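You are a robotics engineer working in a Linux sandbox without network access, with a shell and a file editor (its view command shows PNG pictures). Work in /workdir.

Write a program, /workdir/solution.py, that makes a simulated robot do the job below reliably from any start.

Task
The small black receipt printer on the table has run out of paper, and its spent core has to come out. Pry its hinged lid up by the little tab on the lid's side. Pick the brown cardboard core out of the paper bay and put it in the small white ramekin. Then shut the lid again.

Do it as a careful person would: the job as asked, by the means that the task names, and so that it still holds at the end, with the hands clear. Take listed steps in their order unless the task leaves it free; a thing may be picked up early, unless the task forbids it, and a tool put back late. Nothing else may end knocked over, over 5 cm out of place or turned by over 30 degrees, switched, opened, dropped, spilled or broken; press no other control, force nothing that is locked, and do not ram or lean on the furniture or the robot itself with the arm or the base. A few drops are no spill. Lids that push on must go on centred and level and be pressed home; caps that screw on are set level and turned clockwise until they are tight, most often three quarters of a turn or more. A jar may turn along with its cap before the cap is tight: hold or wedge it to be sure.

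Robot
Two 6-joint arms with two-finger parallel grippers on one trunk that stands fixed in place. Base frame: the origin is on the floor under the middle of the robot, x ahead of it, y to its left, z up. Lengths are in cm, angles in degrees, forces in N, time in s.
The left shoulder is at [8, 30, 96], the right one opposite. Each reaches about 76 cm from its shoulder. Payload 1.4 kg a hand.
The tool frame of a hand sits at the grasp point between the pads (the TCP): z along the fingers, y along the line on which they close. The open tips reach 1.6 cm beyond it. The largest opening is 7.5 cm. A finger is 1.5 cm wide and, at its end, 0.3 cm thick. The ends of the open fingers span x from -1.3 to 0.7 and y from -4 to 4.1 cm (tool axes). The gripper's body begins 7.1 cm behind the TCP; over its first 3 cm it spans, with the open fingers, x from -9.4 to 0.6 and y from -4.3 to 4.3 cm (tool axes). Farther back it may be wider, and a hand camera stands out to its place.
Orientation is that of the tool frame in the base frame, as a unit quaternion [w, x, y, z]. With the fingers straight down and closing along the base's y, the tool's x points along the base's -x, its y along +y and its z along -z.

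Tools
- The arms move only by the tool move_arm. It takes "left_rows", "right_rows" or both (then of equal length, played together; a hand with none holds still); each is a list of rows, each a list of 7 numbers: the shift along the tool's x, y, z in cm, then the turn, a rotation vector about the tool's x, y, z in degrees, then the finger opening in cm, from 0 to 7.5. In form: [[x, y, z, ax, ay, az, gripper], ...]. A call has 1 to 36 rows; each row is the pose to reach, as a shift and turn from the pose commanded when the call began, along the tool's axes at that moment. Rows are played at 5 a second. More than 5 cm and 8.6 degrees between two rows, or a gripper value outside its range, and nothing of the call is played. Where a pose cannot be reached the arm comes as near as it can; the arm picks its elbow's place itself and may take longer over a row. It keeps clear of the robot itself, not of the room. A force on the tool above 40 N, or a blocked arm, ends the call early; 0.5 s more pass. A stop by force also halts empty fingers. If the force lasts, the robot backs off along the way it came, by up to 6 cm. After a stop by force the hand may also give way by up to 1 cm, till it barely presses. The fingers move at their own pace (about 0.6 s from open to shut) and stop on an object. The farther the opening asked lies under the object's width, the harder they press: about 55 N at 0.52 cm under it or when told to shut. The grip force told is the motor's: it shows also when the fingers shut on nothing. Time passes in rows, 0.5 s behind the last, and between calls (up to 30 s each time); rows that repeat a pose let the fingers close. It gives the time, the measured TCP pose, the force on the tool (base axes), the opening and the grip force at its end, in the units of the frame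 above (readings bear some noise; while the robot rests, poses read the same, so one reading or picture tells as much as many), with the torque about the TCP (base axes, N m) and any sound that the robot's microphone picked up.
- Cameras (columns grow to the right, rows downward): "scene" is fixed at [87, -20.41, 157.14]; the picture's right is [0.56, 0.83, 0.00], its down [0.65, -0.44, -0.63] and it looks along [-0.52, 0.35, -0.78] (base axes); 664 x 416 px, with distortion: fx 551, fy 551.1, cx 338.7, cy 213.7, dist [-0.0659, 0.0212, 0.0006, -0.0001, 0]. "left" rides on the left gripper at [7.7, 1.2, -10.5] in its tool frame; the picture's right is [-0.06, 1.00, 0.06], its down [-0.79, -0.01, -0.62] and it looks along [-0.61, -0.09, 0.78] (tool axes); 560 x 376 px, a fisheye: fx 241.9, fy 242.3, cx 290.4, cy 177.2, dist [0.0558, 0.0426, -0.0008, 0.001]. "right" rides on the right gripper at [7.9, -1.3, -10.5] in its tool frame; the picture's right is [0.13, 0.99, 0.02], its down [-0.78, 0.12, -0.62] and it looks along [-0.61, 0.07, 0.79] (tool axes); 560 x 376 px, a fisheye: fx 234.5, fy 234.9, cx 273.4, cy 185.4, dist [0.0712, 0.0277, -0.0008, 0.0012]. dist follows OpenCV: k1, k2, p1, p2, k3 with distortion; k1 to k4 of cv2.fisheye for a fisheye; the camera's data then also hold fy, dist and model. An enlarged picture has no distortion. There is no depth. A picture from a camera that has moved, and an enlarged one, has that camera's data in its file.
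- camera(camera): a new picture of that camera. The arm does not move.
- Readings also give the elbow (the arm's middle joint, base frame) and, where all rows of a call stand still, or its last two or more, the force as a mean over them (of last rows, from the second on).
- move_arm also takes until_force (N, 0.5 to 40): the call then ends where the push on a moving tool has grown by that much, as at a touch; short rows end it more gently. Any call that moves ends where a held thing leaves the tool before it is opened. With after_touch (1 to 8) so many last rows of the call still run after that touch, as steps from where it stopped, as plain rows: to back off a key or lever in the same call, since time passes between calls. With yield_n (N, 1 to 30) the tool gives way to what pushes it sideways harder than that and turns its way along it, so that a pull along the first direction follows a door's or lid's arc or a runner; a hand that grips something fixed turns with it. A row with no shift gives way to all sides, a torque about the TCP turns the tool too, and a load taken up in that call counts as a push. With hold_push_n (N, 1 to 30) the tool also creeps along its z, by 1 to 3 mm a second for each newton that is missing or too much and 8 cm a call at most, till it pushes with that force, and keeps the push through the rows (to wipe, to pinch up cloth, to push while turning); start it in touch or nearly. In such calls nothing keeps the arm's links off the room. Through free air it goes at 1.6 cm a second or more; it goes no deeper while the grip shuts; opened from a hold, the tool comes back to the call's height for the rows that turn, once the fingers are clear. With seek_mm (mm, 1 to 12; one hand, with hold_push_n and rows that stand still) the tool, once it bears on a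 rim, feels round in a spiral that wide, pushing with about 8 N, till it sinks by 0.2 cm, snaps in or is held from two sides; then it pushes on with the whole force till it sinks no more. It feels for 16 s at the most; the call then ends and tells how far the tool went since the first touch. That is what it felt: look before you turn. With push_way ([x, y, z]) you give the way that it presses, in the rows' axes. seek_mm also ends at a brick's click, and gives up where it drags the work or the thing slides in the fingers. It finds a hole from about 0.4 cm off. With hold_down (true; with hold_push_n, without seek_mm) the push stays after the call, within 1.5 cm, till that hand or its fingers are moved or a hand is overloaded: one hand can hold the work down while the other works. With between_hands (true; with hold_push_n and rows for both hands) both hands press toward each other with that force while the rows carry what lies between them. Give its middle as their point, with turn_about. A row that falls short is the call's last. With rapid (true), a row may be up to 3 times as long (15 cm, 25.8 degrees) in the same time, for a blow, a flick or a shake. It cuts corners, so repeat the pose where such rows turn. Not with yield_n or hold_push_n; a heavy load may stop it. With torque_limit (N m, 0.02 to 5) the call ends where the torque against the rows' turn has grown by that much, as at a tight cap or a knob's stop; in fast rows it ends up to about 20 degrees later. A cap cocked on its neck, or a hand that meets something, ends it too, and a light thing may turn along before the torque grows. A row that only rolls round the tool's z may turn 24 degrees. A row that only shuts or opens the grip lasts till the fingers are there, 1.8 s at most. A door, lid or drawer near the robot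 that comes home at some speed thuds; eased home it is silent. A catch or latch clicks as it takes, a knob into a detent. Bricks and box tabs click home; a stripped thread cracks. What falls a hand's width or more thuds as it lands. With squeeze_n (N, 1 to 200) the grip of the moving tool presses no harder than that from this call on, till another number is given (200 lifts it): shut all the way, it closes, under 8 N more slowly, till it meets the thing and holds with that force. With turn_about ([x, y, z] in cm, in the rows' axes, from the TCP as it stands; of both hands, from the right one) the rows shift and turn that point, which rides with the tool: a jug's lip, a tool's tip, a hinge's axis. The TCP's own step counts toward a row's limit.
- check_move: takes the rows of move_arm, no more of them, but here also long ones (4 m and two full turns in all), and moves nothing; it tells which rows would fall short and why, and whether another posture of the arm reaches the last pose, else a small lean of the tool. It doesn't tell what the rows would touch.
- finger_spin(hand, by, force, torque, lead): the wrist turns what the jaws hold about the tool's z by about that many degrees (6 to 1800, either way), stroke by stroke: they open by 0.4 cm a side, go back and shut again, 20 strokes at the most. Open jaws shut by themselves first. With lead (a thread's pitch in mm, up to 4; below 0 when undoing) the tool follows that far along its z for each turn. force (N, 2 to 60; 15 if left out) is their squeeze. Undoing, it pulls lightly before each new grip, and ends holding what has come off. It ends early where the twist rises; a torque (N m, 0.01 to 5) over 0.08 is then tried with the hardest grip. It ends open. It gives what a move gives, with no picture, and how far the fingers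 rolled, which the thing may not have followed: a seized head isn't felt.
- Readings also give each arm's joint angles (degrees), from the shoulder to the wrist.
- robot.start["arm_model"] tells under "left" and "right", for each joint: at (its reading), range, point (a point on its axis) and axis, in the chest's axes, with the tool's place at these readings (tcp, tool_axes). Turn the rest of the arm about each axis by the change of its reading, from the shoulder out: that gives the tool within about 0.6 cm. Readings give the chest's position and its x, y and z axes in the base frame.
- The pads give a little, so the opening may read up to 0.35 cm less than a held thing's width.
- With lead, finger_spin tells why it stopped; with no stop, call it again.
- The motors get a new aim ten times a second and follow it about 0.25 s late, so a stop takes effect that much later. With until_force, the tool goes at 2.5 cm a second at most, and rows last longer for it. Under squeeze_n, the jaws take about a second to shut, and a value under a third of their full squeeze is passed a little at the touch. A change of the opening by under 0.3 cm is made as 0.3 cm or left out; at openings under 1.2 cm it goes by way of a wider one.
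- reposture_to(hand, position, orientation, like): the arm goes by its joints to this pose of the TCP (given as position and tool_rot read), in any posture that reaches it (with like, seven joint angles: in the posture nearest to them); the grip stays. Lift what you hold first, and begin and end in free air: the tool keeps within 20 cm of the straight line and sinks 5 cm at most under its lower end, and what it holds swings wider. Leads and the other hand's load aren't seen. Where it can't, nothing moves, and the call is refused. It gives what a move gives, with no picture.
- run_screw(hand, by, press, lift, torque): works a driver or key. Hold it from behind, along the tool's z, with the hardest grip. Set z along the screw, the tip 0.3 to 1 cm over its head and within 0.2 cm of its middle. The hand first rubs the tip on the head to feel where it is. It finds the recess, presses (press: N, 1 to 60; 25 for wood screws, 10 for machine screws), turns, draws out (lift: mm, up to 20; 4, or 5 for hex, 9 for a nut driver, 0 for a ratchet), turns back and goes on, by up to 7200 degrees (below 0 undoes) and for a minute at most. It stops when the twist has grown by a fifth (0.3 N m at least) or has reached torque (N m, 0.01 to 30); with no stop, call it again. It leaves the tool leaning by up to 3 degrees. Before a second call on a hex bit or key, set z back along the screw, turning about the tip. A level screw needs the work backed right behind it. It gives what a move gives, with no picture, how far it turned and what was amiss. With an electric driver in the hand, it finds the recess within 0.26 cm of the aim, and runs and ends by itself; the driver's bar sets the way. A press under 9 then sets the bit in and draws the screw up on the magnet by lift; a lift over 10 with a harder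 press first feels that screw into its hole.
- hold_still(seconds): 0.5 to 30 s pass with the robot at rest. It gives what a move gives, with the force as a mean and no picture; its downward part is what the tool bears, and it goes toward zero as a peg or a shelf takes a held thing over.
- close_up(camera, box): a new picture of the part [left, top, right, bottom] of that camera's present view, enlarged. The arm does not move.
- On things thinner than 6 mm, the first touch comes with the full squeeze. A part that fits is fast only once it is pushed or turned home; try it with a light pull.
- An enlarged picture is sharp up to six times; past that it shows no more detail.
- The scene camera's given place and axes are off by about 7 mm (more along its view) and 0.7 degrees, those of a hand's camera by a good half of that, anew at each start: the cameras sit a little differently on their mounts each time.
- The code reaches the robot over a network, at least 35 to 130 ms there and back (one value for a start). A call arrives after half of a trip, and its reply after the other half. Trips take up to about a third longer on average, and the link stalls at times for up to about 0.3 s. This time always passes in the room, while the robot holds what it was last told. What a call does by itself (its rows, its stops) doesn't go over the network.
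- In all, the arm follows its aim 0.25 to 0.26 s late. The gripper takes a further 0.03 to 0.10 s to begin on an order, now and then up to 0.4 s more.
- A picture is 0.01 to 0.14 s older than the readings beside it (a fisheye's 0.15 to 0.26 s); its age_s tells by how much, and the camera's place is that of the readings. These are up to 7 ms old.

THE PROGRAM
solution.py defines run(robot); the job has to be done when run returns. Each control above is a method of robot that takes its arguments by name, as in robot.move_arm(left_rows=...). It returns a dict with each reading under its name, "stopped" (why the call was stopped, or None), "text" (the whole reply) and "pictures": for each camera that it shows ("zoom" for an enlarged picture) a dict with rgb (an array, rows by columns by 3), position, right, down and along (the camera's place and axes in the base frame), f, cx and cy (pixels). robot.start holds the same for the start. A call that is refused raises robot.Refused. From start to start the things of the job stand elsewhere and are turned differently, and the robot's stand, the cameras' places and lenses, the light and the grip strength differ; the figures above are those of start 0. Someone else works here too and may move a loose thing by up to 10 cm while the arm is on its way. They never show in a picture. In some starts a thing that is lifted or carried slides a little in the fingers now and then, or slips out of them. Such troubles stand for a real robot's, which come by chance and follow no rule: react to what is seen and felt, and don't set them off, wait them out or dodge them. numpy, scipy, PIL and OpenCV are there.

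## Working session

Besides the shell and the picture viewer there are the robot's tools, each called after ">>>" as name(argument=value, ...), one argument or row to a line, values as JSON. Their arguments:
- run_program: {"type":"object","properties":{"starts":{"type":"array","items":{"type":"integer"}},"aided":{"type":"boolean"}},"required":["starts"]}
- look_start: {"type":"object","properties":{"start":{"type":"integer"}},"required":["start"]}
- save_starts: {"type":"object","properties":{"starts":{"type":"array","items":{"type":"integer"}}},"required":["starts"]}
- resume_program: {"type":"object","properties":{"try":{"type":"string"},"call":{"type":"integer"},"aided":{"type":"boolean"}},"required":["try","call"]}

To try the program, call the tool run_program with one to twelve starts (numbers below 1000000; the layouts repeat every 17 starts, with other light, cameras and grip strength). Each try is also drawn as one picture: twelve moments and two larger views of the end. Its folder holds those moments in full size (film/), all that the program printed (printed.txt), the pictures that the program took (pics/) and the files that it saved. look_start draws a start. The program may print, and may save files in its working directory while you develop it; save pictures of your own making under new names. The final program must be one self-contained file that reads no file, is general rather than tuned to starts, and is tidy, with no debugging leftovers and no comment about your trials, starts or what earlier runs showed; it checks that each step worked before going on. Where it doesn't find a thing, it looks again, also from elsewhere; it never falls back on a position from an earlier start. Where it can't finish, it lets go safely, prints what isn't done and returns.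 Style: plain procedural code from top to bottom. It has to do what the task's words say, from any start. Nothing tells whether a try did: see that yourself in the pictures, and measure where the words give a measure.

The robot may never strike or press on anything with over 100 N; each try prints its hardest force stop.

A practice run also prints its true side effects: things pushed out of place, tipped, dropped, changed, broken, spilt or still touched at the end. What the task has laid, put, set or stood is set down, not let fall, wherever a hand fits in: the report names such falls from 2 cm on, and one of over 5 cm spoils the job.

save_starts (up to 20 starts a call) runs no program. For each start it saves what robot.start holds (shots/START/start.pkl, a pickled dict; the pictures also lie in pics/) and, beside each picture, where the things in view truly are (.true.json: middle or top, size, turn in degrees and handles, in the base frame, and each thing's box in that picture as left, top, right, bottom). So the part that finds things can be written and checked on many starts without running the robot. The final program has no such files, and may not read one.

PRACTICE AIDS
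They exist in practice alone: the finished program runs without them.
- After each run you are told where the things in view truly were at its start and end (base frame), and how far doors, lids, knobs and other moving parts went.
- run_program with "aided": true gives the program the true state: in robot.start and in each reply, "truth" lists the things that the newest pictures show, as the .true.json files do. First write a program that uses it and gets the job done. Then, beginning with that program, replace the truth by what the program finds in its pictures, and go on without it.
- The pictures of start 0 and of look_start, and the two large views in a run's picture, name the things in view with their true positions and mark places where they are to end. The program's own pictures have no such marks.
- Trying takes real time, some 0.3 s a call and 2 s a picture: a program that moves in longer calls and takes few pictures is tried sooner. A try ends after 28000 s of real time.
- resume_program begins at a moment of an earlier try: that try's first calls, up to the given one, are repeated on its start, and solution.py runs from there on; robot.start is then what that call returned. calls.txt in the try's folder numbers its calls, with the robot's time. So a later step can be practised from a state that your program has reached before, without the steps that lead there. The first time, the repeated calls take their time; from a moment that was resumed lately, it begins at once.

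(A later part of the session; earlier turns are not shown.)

```bash
cd /workdir && cat src/c_cam.py src/d_things.py src/e_move.py
```

```text
# ---------------------------------------------------------------- cameras

def lens(picture, points):
    """Pixels of points given in the axes of a hand's fisheye camera."""
    x, y, z = np.moveaxis(points, -1, 0)
    radius = np.hypot(x, y) + 1e-9
    out = np.arctan2(radius, z)
    scale = out * np.polyval([*picture["dist"][::-1], 1], out ** 2) / radius
    return np.stack([picture["cx"] + picture["f"] * x * scale, picture["cy"] + picture["fy"] * y * scale], -1)


def sight_lines(picture, pixels):
    """Unit vectors, in the camera's axes, that pixels look along."""
    angles = np.linspace(0, 1.5, 1500)
    table = lens(picture, np.stack([np.sin(angles), 0 * angles, np.cos(angles)], -1))[:, 0] - picture["cx"]
    flat = (pixels - [picture["cx"], picture["cy"]]) * [1, picture["f"] / picture["fy"]]
    out = np.interp(norm(flat), table, angles)[..., None]
    return np.concatenate([unit(flat) * np.sin(out), np.cos(out)], -1)


def camera_pose(view):
    """The true pose of the camera that took a view."""
    arm = view["arm"]
    p, r = chain(arm, view["read"] + arm["offset"] + view["play"])[:2]
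    r = r @ turn(arm["mount"][3:])
    return p + r @ (arm["eye"] + arm["mount"][:3]), r @ arm["eye_axes"]


def project(view, points):
    position, rotation = view["pose"]
    return lens(view["picture"], (points - position) @ rotation)


def sample(image, pixels):
    """An image's values at any array of pixels; 0 outside it."""
    flat = np.clip(pixels, -9, 9999).reshape(-1, 2).astype(np.float32)
    grid = np.resize(flat, (len(flat) // 1000 + 1, 1000, 2))
    values = cv2.remap(image, grid, None, cv2.INTER_LINEAR).reshape((-1,) + image.shape[2:])
    return values[:len(flat)].reshape(pixels.shape[:-1] + image.shape[2:])


def look(world, arm):
    """A new picture from a hand, with all that is needed to measure in it. clear is 0 where the robot is in the way."""
    picture = world["robot"].camera(camera=arm["hand"])["pictures"][arm["hand"]]
    view = {"arm": arm, "picture": picture, "read": posture(arm) - arm["offset"], "play": np.zeros(6),
            "tone": cv2.GaussianBlur(picture["rgb"] + np.float32(25), (0, 0), 0.7)}
    view["pose"] = camera_pose(view)
    clear = view["clear"] = np.zeros(picture["rgb"].shape[:2], np.float32)
    rows, columns = np.indices(clear.shape)
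    clear[4:-4, 4:-4] = np.hypot(columns - picture["cx"], rows - picture["cy"])[4:-4, 4:-4] < 1.12 * picture["f"]
    finger = np.array([[1.1, -0.4, 2], [1.1, 0.8, 2], [1.1, 2.4, -4], [1.1, -0.4, -4], [1.1, 3, -7], [-1, -0.4, 2],
                       [-9.8, -0.4, -4], [-9.8, 0, -9]]) + [0, arm["gap"] / 2, 0]
    for part in (finger, finger * [1, -1, 1], combine((-9.8, 1), (-4.6, 4.6), (-5.6, -12))):
        corners = lens(picture, (part - arm["eye"]) @ arm["eye_axes"])
        cv2.fillConvexPoly(clear, cv2.convexHull(corners.astype(np.int32)), 0)
    other = other_arm(world, arm)
    load = list(zip(*arm_balls(arm, posture(arm), arm["gap"])))[:len(arm["load"])]
    for centre, radius, _ in load + list(zip(*arm_balls(other, posture(other), other["gap"]))):
        if (centre - view["pose"][0]) @ view["pose"][1][:, 2] > radius:
            corners = project(view, centre + radius * unit(combine(*[(-1, 0, 1)] * 3)))
            cv2.fillConvexPoly(clear, cv2.convexHull(corners.astype(np.int32)), 0)
    return view


def seat_camera(arm, views):
    """Correct the camera's place on the hand by the outline of the open fingers, which all its views share."""
    corners = np.array([[0.65, 5.32, -3], [0.65, 4.55, -1.2], [0.65, 4.31, 0], [0.65, 4.04, 1.57], [0.65, 3.78, 1.57],
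                        [-0.52, 3.78, 1.6], [-1.36, 3.78, 0.7], [-2.31, 3.78, -0.6], [-3.74, 3.78, -2.8]])
    points = np.linspace(corners[:-1], corners[1:], 6, endpoint=False).reshape(-1, 3)
    points = np.concatenate([points, points * [1, -1, 1]])
    edges = sum(norm(np.dstack(np.gradient(view["tone"].mean(2) ** 0.5))) ** 0.5 for view in views)
    for step in (0.12, 0.015):
        eyes = arm["eye"] + step * combine(*[range(-12, 13)] * 3)
        pixels = lens(views[0]["picture"], (points - eyes[:, None]) @ arm["eye_axes"])
        arm["eye"] = eyes[sample(edges, pixels).sum(1).argmax()]
    for view in views:
        view["pose"] = camera_pose(view)


def match_views(views):
    """Pairs of views with the sight lines to the spots of the room that both show."""
    finder = cv2.SIFT_create(1500, 3, 0.02, 10, 1.6, cv2.CV_32F, True)
    found, pairs = [], []
    for view in views:
        grey = cv2.createCLAHE(2.0, (6, 4)).apply(cv2.cvtColor(view["picture"]["rgb"], cv2.COLOR_RGB2GRAY))
        spots, marks = finder.detectAndCompute(grey, view["clear"].astype(np.uint8))
        if len(spots) > 10:
            lines = sight_lines(view["picture"], np.array([spot.pt for spot in spots]))
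            found.append((view, lines, np.sqrt(marks / marks.sum(1, keepdims=True))))
    for (a, lines_a, marks_a), (b, lines_b, marks_b) in itertools.combinations(found, 2):
        unlike = 1 - marks_a @ marks_b.T
        best, closest = unlike.argmin(1), np.partition(unlike, 1, 1)
        good = (unlike.argmin(0)[best] == np.arange(len(best))) & (closest[:, 0] < 0.55 * closest[:, 1])
        if good.sum() > 12:
            keep = np.flatnonzero(good)[::good.sum() // 100 + 1]
            pairs.append((a, b, lines_a[keep], lines_b[best[keep]]))
    return pairs


def match_misses(a, b, lines_a, lines_b):
    """By how many pixels matched sight lines fail to meet."""
    base = unit(b["pose"][0] - a["pose"][0])
    skew = np.array([[0, -base[2], base[1]], [base[2], 0, -base[0]], [-base[1], base[0], 0]])
    essential = a["pose"][1].T @ skew @ b["pose"][1]
    across_a, across_b = lines_a @ essential, lines_b @ essential.T
    return 240 * dot(across_a, lines_b) / np.sqrt(dot(across_a, across_a) + dot(across_b, across_b) + 1e-6)


def adjust(unknowns, terms, scale):
    """One robust least-squares step.

    unknowns: (owner, key, prior value, prior spread) of each array to be improved in place.
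    terms: (function, arguments); the function gives misses in pixels, and those far over `scale` are ignored.
    """
    values = np.concatenate([owner[key] for owner, key, _, _ in unknowns])
    priors = np.concatenate([prior + 0 * owner[key] for owner, key, prior, _ in unknowns])
    firmness = np.concatenate([spread for _, _, _, spread in unknowns]) ** -2.0
    views = {id(a): a for _, arguments in terms for a in arguments if isinstance(a, dict) and "pose" in a}.values()
    misses = [function(*arguments) for function, arguments in terms]
    ends = np.cumsum([0] + [len(miss) for miss in misses])
    rates = []
    for owner, key, _, _ in unknowns:
        moved = [view for view in views if id(owner) in map(id, (view, view["arm"], view["arm"]["trunk"]))]
        changed = {id(item) for item in moved + [owner]}
        poses = [view["pose"] for view in moved]
        for k in range(len(owner[key])):
            owner[key][k] += 1e-3
            for view in moved:
                view["pose"] = camera_pose(view)
            rates.append(np.zeros(ends[-1]))
            for n, (function, arguments) in enumerate(terms):
                if changed.intersection(map(id, arguments)):
                    rates[-1][ends[n]:ends[n + 1]] = (function(*arguments) - misses[n]) / 1e-3
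            owner[key][k] -= 1e-3
        for view, pose in zip(moved, poses):
            view["pose"] = pose
    rates, misses = np.array(rates), np.concatenate(misses)
    step = 0 * values
    for width in np.geomspace(scale, max(1, scale / 4), 10):
        weighted = rates / (width + (misses + step @ rates) ** 2 / width) ** 2
        pull = weighted @ misses + firmness * (values - priors)
        step = -np.linalg.solve(weighted @ rates.T + np.diag(firmness), pull)
    values += step
    for owner, key, _, _ in unknowns:
        owner[key], values = np.split(values, [len(owner[key])])
    for view in views:
        view["pose"] = camera_pose(view)


# ---------------------------------------------------------------- the things
# The printer's state is x, y, z of its foot, its yaw and the lid's angle. Its own axes point right, back and up.
# The ramekin and the core are round; their state is x, y, z of the foot, the vector to the top, and the radius.

HINGE = np.array([0.0, 9.2, 10.25])
BLOCKS = np.array([[[-6.22, -9.0, 0.0], [6.22, -3.42, 11.68]],       # front block
                   [[-6.2, -3.07, 0.0], [6.2, 8.95, 10.15]],         # paper bay
                   [[-6.25, -2.73, 10.2], [6.25, 8.95, 11.8]],       # lid
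                   [[-7.2, -2.0, 11.05], [-6.2, 1.0, 11.55]]])       # tab
ROUNDING = np.array([0.7, 0.1, 0.75, 0.2])
BAY = np.array([[-5.8, -2.7, 1.0], [5.8, 8.55, 30.0]])               # the hollow in the paper bay
LID_STOP = 95                                                        # the lid's widest angle
FLOOR = 0.5                                                          # of the ramekin, above its foot


def printer_frame(state, on_lid=False):
    """The pose of the printer's axes, or of the copy of them that swings with the lid."""
    rotation = turn([0, 0, state[3]])
    swung = rotation @ turn([-state[4] * on_lid, 0, 0])
    return state[:3] + (rotation - swung) @ HINGE, swung


def on_printer(world, point, lid=0):
    """A point given in the printer's axes, swung about the hinge by the angle `lid`."""
    origin, axes = printer_frame(np.append(world["printer"]["state"][:4], lid), True)
    return origin + axes @ point


def block_edges():
    """Points along the edges of a cube from -1 to 1: place, direction and the two faces that meet there."""
    e = np.eye(3)
    return np.array([(a * e[k - 1] + b * e[k - 2] + t * e[k], e[k], a * e[k - 1], b * e[k - 2]) for k in range(3)
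                     for a in (-1, 1) for b in (-1, 1) for t in np.linspace(-0.85, 0.85, 6)]).swapaxes(0, 1)


EDGES = block_edges()


def printer_outline(state, eye):
    """Points of the outline as seen from an eye, the ways along it and out of it, and which points count."""
    place, along, face_a, face_b = EDGES
    parts = []
    for k, ((low, high), rounding) in enumerate(zip(BLOCKS, ROUNDING)):
        origin, axes = printer_frame(state, k >= 2)
        points = (low + high) / 2 + place * ((high - low) / 2 - rounding)
        to_eye = (eye - origin) @ axes - points
        normals = unit(face_a * np.abs(dot(to_eye, face_b))[:, None] + face_b * np.abs(dot(to_eye, face_a))[:, None])
        real = (dot(to_eye, face_a) * dot(to_eye, face_b) < 0) & (along @ (high - low) > 1)
        parts.append(((points + rounding * normals) @ axes.T + origin, along @ axes.T, normals @ axes.T, real))
    return [np.concatenate(column) for column in zip(*parts)]


def round_outline(thing, eye):
    """Like printer_outline, for a round, hollow thing: the inner and outer edge of its lip, its foot and its sides."""
    foot, rise, radius, taper = thing["state"][:3], thing["state"][3:6], thing["state"][6], thing["taper"]
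    axis = unit(rise)
    height = (eye - foot) @ axis
    toward = eye - foot - height * axis
    limit = np.arccos(np.clip(radius * (taper + (1 - taper) * height / norm(rise)) / norm(toward), -1, 1))
    ring, line = np.linspace(-np.pi, np.pi, 24, endpoint=False), np.linspace(0.1, 0.9, thing["side points"])
    angle = np.concatenate([ring, ring, ring, limit + 0 * line, -limit + 0 * line])[:, None]
    level = np.concatenate([1 + 0 * ring, 1 + 0 * ring, 0 * ring, line, line])[:, None]
    inner = np.arange(len(angle))[:, None] < len(ring)
    out = np.cos(angle) * unit(toward) + np.sin(angle) * np.cross(axis, unit(toward))
    points = foot + level * rise + (radius * (taper + (1 - taper) * level) - thing["lip"] * inner) * out
    facing, mouth = np.abs(ring) < limit, np.full(len(ring), height > norm(rise) + 0.15 * norm(toward))
    real = [mouth, mouth | (facing != (height > norm(rise))), facing != (height < 0), [limit > 0.3] * 2 * len(line)]
    return points, np.where(level % 1 > 0, axis, np.cross(axis, out)), np.where(inner, -out, out), np.concatenate(real)


def box_distance(points, low, high):
    beyond = np.maximum(low - points, points - high)
    return norm(np.maximum(beyond, 0)) + np.minimum(beyond.max(-1), 0)


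def behind_printer(state, eye, points):
    """Which points the printer hides from an eye."""
    hidden = False
    for k, ((low, high), rounding) in enumerate(zip(BLOCKS, ROUNDING)):
        origin, axes = printer_frame(state, k >= 2)
        start, way = (eye - origin) @ axes, axes.T @ (points - eye).reshape(-1, 3).T + 1e-9
        a, b = (low + 0.4 * rounding - start)[:, None] / way, (high - 0.4 * rounding - start)[:, None] / way
        entry = np.minimum(a, b).max(0)
        hit = (entry > 0) & (entry < np.minimum(np.maximum(a, b).min(0), 1))
        if k == 1:
            hit[hit] = box_distance(start + (entry[hit] * way[:, hit]).T, *BAY) > 0
        hidden |= hit
    return hidden.reshape(points.shape[:-1])


def outline(thing, eye):
    return round_outline(thing, eye) if "taper" in thing else printer_outline(thing["state"], eye)


def trace(world, view, thing, hidden_too=False):
    """The part of a thing's outline that a view can show: which points, where, and their normals in the picture."""
    eye = view["pose"][0]
    points, along, out, real = outline(thing, eye)
    chosen = np.flatnonzero(real)
    chosen = chosen[hidden_too | ~behind_printer(world["printer"]["state"], eye, points[chosen])]
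    points = points[chosen]
    along, out = project(view, points + 0.01 * np.array([along[chosen], out[chosen]])) - project(view, points)
    return chosen, points, unit(out - unit(along) * dot(unit(along), out)[:, None])


def contrast(world, views, thing, blur, shifts=np.zeros((1, 3))):
    """How well the pictures' edges follow a thing's outline, from about 0 to 1, for each shift of the thing."""
    total, count = 0.0, 15.0 + 2 * len(views)
    for view in views:
        key = (blur, thing["tint"])
        if key not in view:
            soft = cv2.GaussianBlur(np.log(view["tone"]) @ np.float32(thing["tint"]), (0, 0), blur)
            slope = np.dstack(np.gradient(soft)[::-1]) * blur
            view[key] = np.dstack([slope / (norm(slope)[..., None] + 0.03), 1 + 0 * soft]) * view["clear"][..., None]
        _, points, normals = trace(world, view, thing, thing is not world["printer"])
        if len(points):
            points = points + shifts[:, None]
            values = sample(view[key], project(view, points))
            if thing is not world["printer"]:
                values[behind_printer(world["printer"]["state"], view["pose"][0], points)] = 0
            x, y, clear = np.moveaxis(values, -1, 0)
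            across, along = x * normals[:, 0] + y * normals[:, 1], x * normals[:, 1] - y * normals[:, 0]
            total += (np.maximum(-across, thing["glare"] * across) - np.abs(along)).sum(1)
            count += (0.5 + clear / 2).sum(1)
    return total / count + np.zeros(len(shifts))


def edge_misses(view, thing, eye, chosen, pixels, normals):
    return dot(project(view, outline(thing, eye)[0][chosen]) - pixels, normals)


def edge_term(world, view, thing, reach):
    """Pair the points of a thing's outline with the edges in a view within `reach` pixels, as a term for adjust."""
    chosen, points, normals = trace(world, view, thing)
    steps = np.arange(-reach - 2, reach + 2.1, 0.5)
    spots = project(view, points)[:, None] + steps[:, None] * normals[:, None]
    profile = sum(sample(view["tone"], spots + k * normals[:, None, ::-1] * [1, -1]) for k in range(-2, 3)) ** 2
    slope = np.gradient(profile / (profile.mean(1, keepdims=True) + 1) @ thing["tint"], axis=1) / 2
    strength = np.maximum(-slope, thing["glare"] * slope)
    before, here, after = strength[:, :-2], strength[:, 1:-1], strength[:, 2:]
    merit = (here > before) * (here >= after) * np.sqrt(here) * np.exp(-(steps[1:-1] / reach) ** 2)
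    best = np.arange(len(chosen)), merit.argmax(1)
    fine = 0.25 * (after - before)[best] / np.maximum((2 * here - before - after)[best], 1e-6)
    good = (merit[best] > 0.07) & (sample(view["clear"], spots).min(1) > 0.9)
    pixels = spots[:, 1:-1][best] + fine[:, None] * normals
    return edge_misses, (view, thing, view["pose"][0], chosen[good], pixels[good], normals[good])


# ---------------------------------------------------------------- planning

def room_to_things(world, arm, angles, gap, lid=None, touch=None):
    """The least room between an arm and the things, as a share of the room wanted, but not near a point of touch."""
    centres, radii, wanted = arm_balls(arm, angles, gap)
    state = world["printer"]["state"].copy()
    if lid is not None:
        state[4] = lid
    distances = [centres[..., 2] - state[2]]
    for k, ((low, high), rounding) in enumerate(zip(BLOCKS, ROUNDING / 2)):
        origin, axes = printer_frame(state, k >= 2)
        local = (centres - origin) @ axes
        to_block = box_distance(local, low + rounding, high - rounding) - rounding
        to_wall = -box_distance(local, *BAY) if k == 1 else 0
        distances.append(np.where(to_wall > 0, np.hypot(np.maximum(to_block, 0), to_wall), to_block))
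    for tube in (world["ramekin"]["state"], world["core"]["state"]):
        if tube is not None:
            axis, length = unit(tube[3:6]), norm(tube[3:6])
            level, aside = (centres - tube[:3]) @ axis, norm(np.cross(centres - tube[:3], axis))
            distances.append(np.hypot(aside - tube[6] + 0.3, level - np.clip(level, 0.3, length - 0.3)) - 0.3)
    share = (np.min(distances, 0) - radii) / wanted
    if touch is not None:
        share[norm(centres - touch[..., None, :]) < 2] = 9
    return share.min(-1)


def room_to_other_arm(world, arm, angles, gap):
    centres, radii, _ = arm_balls(arm, angles, gap)
    other = other_arm(world, arm)
    room = np.full(len(angles), np.inf)
    for theirs, their_radii, _ in (arm_balls(other, a, other["gap"]) for a in [posture(other), *other["sweep"]]):
        between = cdist(centres.reshape(-1, 3), theirs) - their_radii
        room = np.minimum(room, (between.min(1).reshape(centres.shape[:2]) - radii).min(1))
    return (room - 2.5) / 2


def stage(point, tip, gap, lid=None, lift=0):
    """A place in the room for a point of the tool, with the finger opening, the lid's angle and the upward push."""
    return point, tip, gap, lid, lift


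def plan(world, arm, rotations, costs, stages, sway=0.0):
    """The cost and the postures of the best way through some stages; from HOPELESS on it is of no use.

    The tool takes one of the rotations, each with its cost, and may turn by about `sway` from stage to stage.
    """
    changes = (3 - np.einsum("aij,bij->ab", rotations, rotations)) / np.radians(sway + 0.01) ** 2
    total, routes = costs + np.zeros(len(rotations)), np.zeros((len(rotations), 0, 6))
    low, high = limits(arm)
    for point, tip, gap, lid, lift in stages:
        point = np.broadcast_to(point, (len(rotations), 3))
        angles, merit = np.zeros((len(point), 6)), np.full(len(point), -1.0)
        reached = (total + changes).min(1) < HOPELESS
        if reached.any():
            angles[reached], reached[reached] = solve(arm, (point - spin(rotations, tip))[reached], rotations[reached])
        if reached.any():
            near = angles[reached]
            rooms = [room_to_things(world, arm, near, gap, lid, point[reached])]
            for force in {0, lift / 2, lift}:
                command = near + strain(arm, near, tip, force * UP)
                rooms.append(room_to_other_arm(world, arm, command, gap))
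                rooms.append(np.minimum(command - low, high - command).min(1) / 12)
            merit[reached] = np.min(rooms, 0)
        before = (total + changes).argmin(1)
        total = (total + changes).min(1) + np.clip(1.5 - merit, 0, 2.5) ** 2 + HOPELESS * (merit < 0.3)
        total[reached] += np.clip(doubt(arm, angles[reached]) / 3 - 2.7, 0, 5) / len(stages)
        total[reached] += np.maximum(abs(lift) - utmost(arm, angles[reached], tip), 0) / 8
        routes = np.concatenate([routes[before], angles[:, None]], 1)
    return total.min(), routes[total.argmin()]


def best_plan(plans, purpose):
    """The cheapest of some plans, without its cost."""
    best = min(plans, key=first)
    if best[0] >= HOPELESS:
        raise GiveUp("no hand has room to " + purpose)
    return best[1:]


# ---------------------------------------------------------------- moving

PARK = np.array([-5.0, -12, 100, 60, 90, 0])
FRICTION = np.array([0.1, 0.55, 0.4, 0.3, 0.3, 0.25])       # a joint's lag behind its command


def take_reply(world, reply):
    world["reply"] = reply
    world["clicked"] |= "click" in reply["text"]
    for hand in HANDS:
        world[hand]["read"] = np.array(reply[hand + "_joint angles"])[JOINTS]


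def reposture(world, arm, angles):
    """Go to a posture in free air. After that it is known exactly which pose is commanded."""
    command = angles - misreading(arm, angles)
    position, rotation = chain(dict(arm, base=0, trunk={"tilt": np.zeros(3)}), command)[:2]
    take_reply(world, world["robot"].reposture_to(
        hand=arm["hand"], position=position.tolist(), like=np.insert(command, 2, 0).tolist(),
        orientation=np.roll(Rotation.from_matrix(rotation).as_quat(), 1).tolist()))
    arm["command"], arm["unsure"] = command, False


def drive(world, arm, commands, gap=None, pace=3.0, dwell=0, **options):
    """Command a series of joint readings, at `pace` cm a row. False if the robot stopped or fell short."""
    if gap is not None:
        arm["gap"] = float(gap)
    way, last = [], arm["command"]
    for command in commands:
        p, r = chain(arm, np.linspace(last, command, 9))[:2]
        swing = norm(turn_of(r[1:] @ np.swapaxes(r[:-1], 1, 2))).max()
        count = 8 * max(norm(np.diff(p, axis=0)).max() / pace, swing / min(7.5, 3 * pace))
        way += list(np.linspace(last, command, max(1, int(np.ceil(count))) + 1)[1:])
        last = command
    way += [last] * dwell
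    for done in range(0, len(way), 20):
        part = np.array(way[done:done + 20])
        p0, r0 = chain(arm, arm["command"])[:2]
        p, r = chain(arm, part)[:2]
        rows = np.column_stack([(p - p0) @ r0, turn_of(r0.T @ r), np.full(len(part), arm["gap"])])
        reply = world["robot"].move_arm(**{arm["hand"] + "_rows": rows.tolist()}, **options)
        take_reply(world, reply)
        if reply["stopped"]:
            for halted in world["arms"]:
                halted["command"], halted["unsure"] = halted["read"], True
            return False
        arm["command"] = part[-1]
        if "out of reach" in reply["text"]:
            arm["unsure"] = True
            return False
    return True


def go(world, arm, postures, **options):
    """Move through true postures, leading each joint by its friction."""
    postures = np.atleast_2d(postures)
    lead = FRICTION * np.tanh(np.diff(postures, axis=0, prepend=[posture(arm)]) / 0.3)
    return drive(world, arm, postures - misreading(arm, postures) + lead, **options)


def settle(world, arm, angles):
    """Move slowly to a true posture and work off what the joints fall short by. False if something is in the way."""
    if not go(world, arm, angles, pace=1):
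        return False
    for _ in range(4):
        miss = norm(chain(arm, angles)[0] - tool_point(arm, [0, 0, 0]))
        if not 0.15 < miss < 1.5:
            break
        short = angles - posture(arm)
        lead = np.maximum((arm["command"] - arm["read"]) * np.sign(short), FRICTION) * np.tanh(short / 0.1)
        drive(world, arm, [arm["read"] + np.clip(0.8 * short + lead, -2, 2)])
    note("settle", arm["hand"], miss, tool_point(arm, [0, 0, 0]) - chain(arm, angles)[0])
    return miss < 1


def travel(world, arm, angles, gap=None, pace=4.0):
    """Go to a posture through free air, drawing back on the way as far as is needed."""
    start = posture(arm)
    widest = max(gap or 0, arm["gap"])
    routes = []
    for out, back in combine(*[(0, 0.15, 0.35, 0.6, 1)] * 2):
        route = np.array([start, start + out * (PARK - start), angles + back * (PARK - angles), angles])
        way = np.linspace(route[:-1], route[1:], 11)[1:].reshape(-1, 6)
        room = min(room_to_things(world, arm, way, widest).min(), room_to_other_arm(world, arm, way, widest).min())
        routes.append((5 * min(room, 2) - out - back, route))
        if routes[0][0] == 10:
            break
    arrived = go(world, arm, max(routes, key=first)[1][1:], gap=gap, pace=pace, dwell=1)
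    if arrived and arm["unsure"]:
        with contextlib.suppress(world["robot"].Refused):
            reposture(world, arm, angles)
    return arrived


def shifted(arm, angles, shift):
    position, rotation = chain(arm, angles)[:2]
    return solve(arm, position + shift, rotation, angles)[0]


def step_aside(world, arm, shift):
    return go(world, arm, shifted(arm, posture(arm), shift), pace=2)


def park(world, arm):
    for _ in range(3):
        if np.abs(posture(arm) - PARK).max() < 3 or travel(world, arm, PARK):
            return
    raise GiveUp("the " + arm["hand"] + " arm is blocked")


def push(world, arm, rest, tip, force):
    """Lean with a force on what a point of the tool touches at the readings `rest`."""
    beyond = strain(arm, rest + arm["offset"], tip, force)
    return drive(world, arm, [np.clip(rest + beyond + FRICTION * np.tanh(beyond / 0.5), *arm["range"])], pace=1.5)
```

```bash
cd /workdir && cat src/f_find.py
```

```text
# ---------------------------------------------------------------- finding

SURVEY = [(-45, 36, 0, 38), (-12, 36, 35, 35), (-20, 48, -25, 31), (-30, 58, -85, 31),     # heading, dip, roll and
          (-24, 29, -90, 34), (-55, 37, -75, 32), (-63, 39, -15, 32)]                      # distance, left hand
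FROM_SIDE = [(30, 35, 30), (0, 55, 30), (-20, 45, 40), (15, 70, 36)]      # outward swing, dip and distance
FROM_ABOVE = [(0, 65, 24), (25, 80, 26), (-20, 55, 34), (30, 45, 34)]
SIGHT = turn([0, -17, 0])               # its z is the way, in tool axes, that the fingers leave the camera free


def search(world, views, thing, states, shifts, blur, count=1):
    """The few best of some states of a thing, each tried with some shifts."""
    found = []
    for state in states:
        thing["state"] = np.array(state, float)
        scores = contrast(world, views, thing, blur, shifts)
        thing["state"][:3] += shifts[scores.argmax()]
        found.append((-scores.max(), thing["state"]))
    return [state for _, state in sorted(found, key=first)[:count]]


def fit(world, views, thing, states, spread, reaches=(8, 5, 3, 2), unknowns=()):
    """Draw a thing's outline onto the nearest edges, from each of some states. Returns the best contrast and state."""
    found = []
    for state in states:
        thing["state"] = state.copy()
        for reach in reaches:
            terms = [edge_term(world, view, thing, reach) for view in views]
            adjust([(thing, "state", state, spread), *unknowns], terms, 1.5 * reach)
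        found.append((contrast(world, views, thing, 1)[0], thing["state"]))
    return max(found, key=first)


def joint_play(views):
    """The little by which the joints stand off their readings in each view, as unknowns for adjust."""
    return [(view, "play", 0, [0.12, 0.1, 0.12, 0.12, 0.12, 0.2]) for view in views]


def calibrate(world, views, terms, scale, unknowns=()):
    """One step toward the arms' true offsets. An arm's base is set so that its tool reads right at the start."""
    unknowns = [*unknowns, (world["trunk"], "tilt", 0, [0.6, 1.2, 0.6]), *joint_play(views)]
    for arm in world["arms"]:
        base = arm["base"] + arm["tcp"] - chain(arm, arm["at"] + misreading(arm, arm["at"]))[0]
        unknowns += [(arm, "offset", 0, [0.3, 0.4, 0.3, 3, 3, 3]), (arm, "base", base, [0.15] * 3),
                     (arm, "mount", 0, [0.05, 0.03, 0.07, 0.3, 0.3, 0.3])]
    adjust(unknowns, terms, scale)


def survey(world, target):
    """Pictures of the table around a point, from all sides that the hands reach."""
    views = []
    for arm in world["arms"]:
        side = SIDE[arm["hand"]]
        own = [look(world, arm)]
        for heading, dip, roll, distance in SURVEY:
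            sight = aim([side * heading, dip, side * roll])
            rotation = sight @ SIGHT.T
            angles, reached = solve(arm, target - distance * sight[:, 2] - rotation @ arm["eye"], rotation)
            if reached:
                go(world, arm, angles, pace=4, dwell=1)
                own.append(look(world, arm))
        go(world, arm, PARK, pace=4)
        seat_camera(arm, own)
        views += own[1:]
    return views


def locate_printer(world, views, states, reach):
    """Look for the printer within reach of some states, and measure it and its lid's angle. True if it is seen."""
    printer = world["printer"]
    before = printer["state"]
    spread = [3, 3, 2 if before is None else 0.01, 9, 5]
    lids = np.arange(states[:, 4].min(), states[:, 4].max() + 3, 3)
    states = search(world, views, printer, states, grid(reach, 1.5), 4, 4)
    _, rough = fit(world, views, printer, states, spread, (14, 10, 7, 5, 3))
    states = search(world, views, printer, [(*rough[:4], lid) for lid in lids], grid(1, 0.5), 2)
    score, state = fit(world, views, printer, states, spread, unknowns=joint_play(views))
    note("printer", score, state)
    printer["state"] = state if score > 0.23 - 0.0015 * len(views) else before
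    return printer["state"] is not before


def locate_ramekin(world, views):
    """Look for the ramekin all over the table, but rather trust it to be where it was. True if it is seen."""
    ramekin, table = world["ramekin"], world["printer"]["state"][2]
    before = ramekin["state"]
    shape, spread = ((0, 0, 4.2, 4.05), 0.35) if before is None else (before[3:], 0.03)
    everywhere = [(x, y, table, *shape) for x, y in combine((30, 45, 60, 75), range(-30, 31, 15))]
    found = [(0.2, before)]
    for states, reach, trust in [(everywhere, 7.5, 0)] + [([before], 1.5, 0.06)] * (before is not None):
        states = search(world, views, ramekin, states, grid(reach, reach / 10), 2, 2)
        score, state = fit(world, views, ramekin, states, [2, 2, 0.01, 0.01, 0.01, spread, spread], (6, 4, 3, 2))
        found.append((score + trust, state))
    ramekin["state"] = max(found, key=first)[1]
    note("ramekin", np.array([item[0] for item in found[1:]]), ramekin["state"])
    return ramekin["state"] is not before


def find_things(world):
    """Calibrate the arms and find the printer and the ramekin."""
    printer, views = world["printer"], []
    for arm in world["arms"]:
        reposture(world, arm, PARK)
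    for target in ([56, 0, 83], [52, 15, 85], [52, -15, 85]):
        views += survey(world, np.array(target))
        matches = [(match_misses, pair) for pair in match_views(views)]
        for scale in (30, 10, 4, 2) if matches else ():
            calibrate(world, views, matches, scale)
        if locate_printer(world, views, combine((48, 64), (-26, -10, 6, 22), [75], range(-170, 0, 10), [0]), 7.5):
            for reach in (3, 2):
                edges = [edge_term(world, view, printer, reach) for view in views]
                calibrate(world, views, matches + edges, reach, [(printer, "state", printer["state"], [3] * 5)])
            if not locate_ramekin(world, views):
                inspect(world)
            return
    raise GiveUp("the printer is not to be seen")


def look_at(world, arm, target, swing, dip, distance):
    """A free view of a point, from about that far round toward the arm's own side, that steep and that far."""
    heading = bearing(target - arm["points"][0]) - SIDE[arm["hand"]] * swing
    ways = combine(range(-60, 61, 15), range(25, 86, 10), (-70, -35, 0, 35, 70))
    sights = aim(ways + [heading, 0, 0])
    costs = (((ways - [0, dip, 0]) / [45, 20, 140]) ** 2).sum(1)
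    costs += 9 * behind_printer(world["printer"]["state"], target, target - distance * sights[:, :, 2])
    cost, postures = plan(world, arm, sights @ SIGHT.T, costs, [stage(target, arm["eye"] + distance * SIGHT[:, 2], WIDE)])
    if cost < HOPELESS:
        travel(world, arm, postures[0], WIDE)
    view = look(world, arm)
    park(world, arm)
    return view


def relocate(world, views, other_lids=()):
    """Measure the printer and the ramekin anew, wherever they may have been moved. True if the printer is seen."""
    x, y, z, yaw, lid = world["printer"]["state"]
    seen = locate_printer(world, views, combine([x], [y], [z], yaw + np.arange(-30, 31, 10), [lid, *other_lids]), 10.5)
    locate_ramekin(world, views)
    return seen


def inspect(world):
    """Look at the printer from both sides, and from elsewhere till it is seen and the ramekin is known."""
    views = []
    for vantage in FROM_SIDE:
        views += [look_at(world, arm, on_printer(world, [-3, 0, 13]), *vantage) for arm in world["arms"]]
        if relocate(world, views, np.linspace(0, LID_STOP, 6)) and world["ramekin"]["state"] is not None:
            return
    raise GiveUp("the printer or the ramekin is not to be seen")


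def core_states(world, middle, elevations):
    """States of the core in all headings, with its middle over a point of the surface that it rests on."""
    length, radius = world["core"]["size"]
    axes = [UP] + [aim([heading, -elevation, 0])[:, 2] for elevation in elevations
                   for heading in range(0, 360 if elevation else 180, 15)]
    return [(*middle - length / 2 * axis * [1, 1, 0] + radius * norm(axis[:2]) * UP, *length * axis, radius)
            for axis in axes]


def locate_core(world, views, everywhere):
    """Look for the core standing in the bay or in the ramekin, or else any way up anywhere. True if it is found."""
    core, ramekin = world["core"], world["ramekin"]["state"][:3] + FLOOR * UP
    bay = on_printer(world, [0, 3, BAY[0, 2]])
    places = [(bay, 5, []), (ramekin, 2.5, [])]
    if everywhere:
        places = [(bay, 5, [0, 45]), (ramekin, 2.5, [30, 50]), (on_printer(world, [0, -6, BLOCKS[0, 1, 2]]), 5, [0])]
        places += [(on_printer(world, [x, y, 0]), 12, [0]) for x, y in combine((-32, -8, 16), (-16, 8))]
    found = []
    for middle, reach, elevations in places:
        state, = search(world, views, core, core_states(world, middle, elevations), grid(reach, 0.3 + reach / 30), 2.5)
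        lean = 0.1 if state[5] > 0.99 * norm(state[3:6]) else 0.7
        found.append(fit(world, views, core, [state], [1, 1, 0.05, lean, lean, 0.5, 0.1]))
    score, core["state"] = max(found, key=first)
    note("core", np.array([item[0] for item in found]), core["state"])
    if score < 0.24:
        core["state"] = None
    return core["state"] is not None


def find_core(world, target):
    """Look down at a point, from more and more places till the core is seen."""
    views = []
    for vantage in FROM_ABOVE:
        views += [look_at(world, arm, target, *vantage) for arm in world["arms"]]
        relocate(world, views)
        if locate_core(world, views, len(views) > 2):
            return
    raise GiveUp("the core is not to be seen")


def newly_doubted(thing):
    """Doubt a thing's place. False if that was doubted before, and a closer look has found it there all the same."""
    doubted, thing["doubted"] = thing.get("doubted", np.inf), thing["state"][:3].copy()
    return norm(doubted - thing["doubted"]) > 0.7


def has_moved(world, arms, thing):
    """A quick look from some hands whether a thing has left its place."""
    shifts = grid(10, 0.5)
    scores = contrast(world, [look(world, arm) for arm in arms], thing, 2, shifts)
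    note("moved?", scores[norm(shifts) < 1.2].max(), scores[norm(shifts) > 1.4].max(), shifts[scores.argmax()])
    return scores[norm(shifts) < 1.2].max() < max(0.1, 0.85 * scores.max()) and newly_doubted(thing)


def core_offset(world, arm):
    """How far off its known place, across the line of sight, a hand now sees the core. None if it seems gone."""
    view, core = look(world, arm), world["core"]
    shifts = grid(2, 0.1) @ aim_along(core["state"][:3] + core["state"][3:6] - view["pose"][0]).T
    scores = contrast(world, [view], core, 1.5, shifts) - 0.02 * norm(shifts)
    note("offset", scores.max(), shifts[scores.argmax()])
    if scores.max() > 0.1:
        return shifts[scores.argmax()]
    return None if newly_doubted(core) else np.zeros(3)
```

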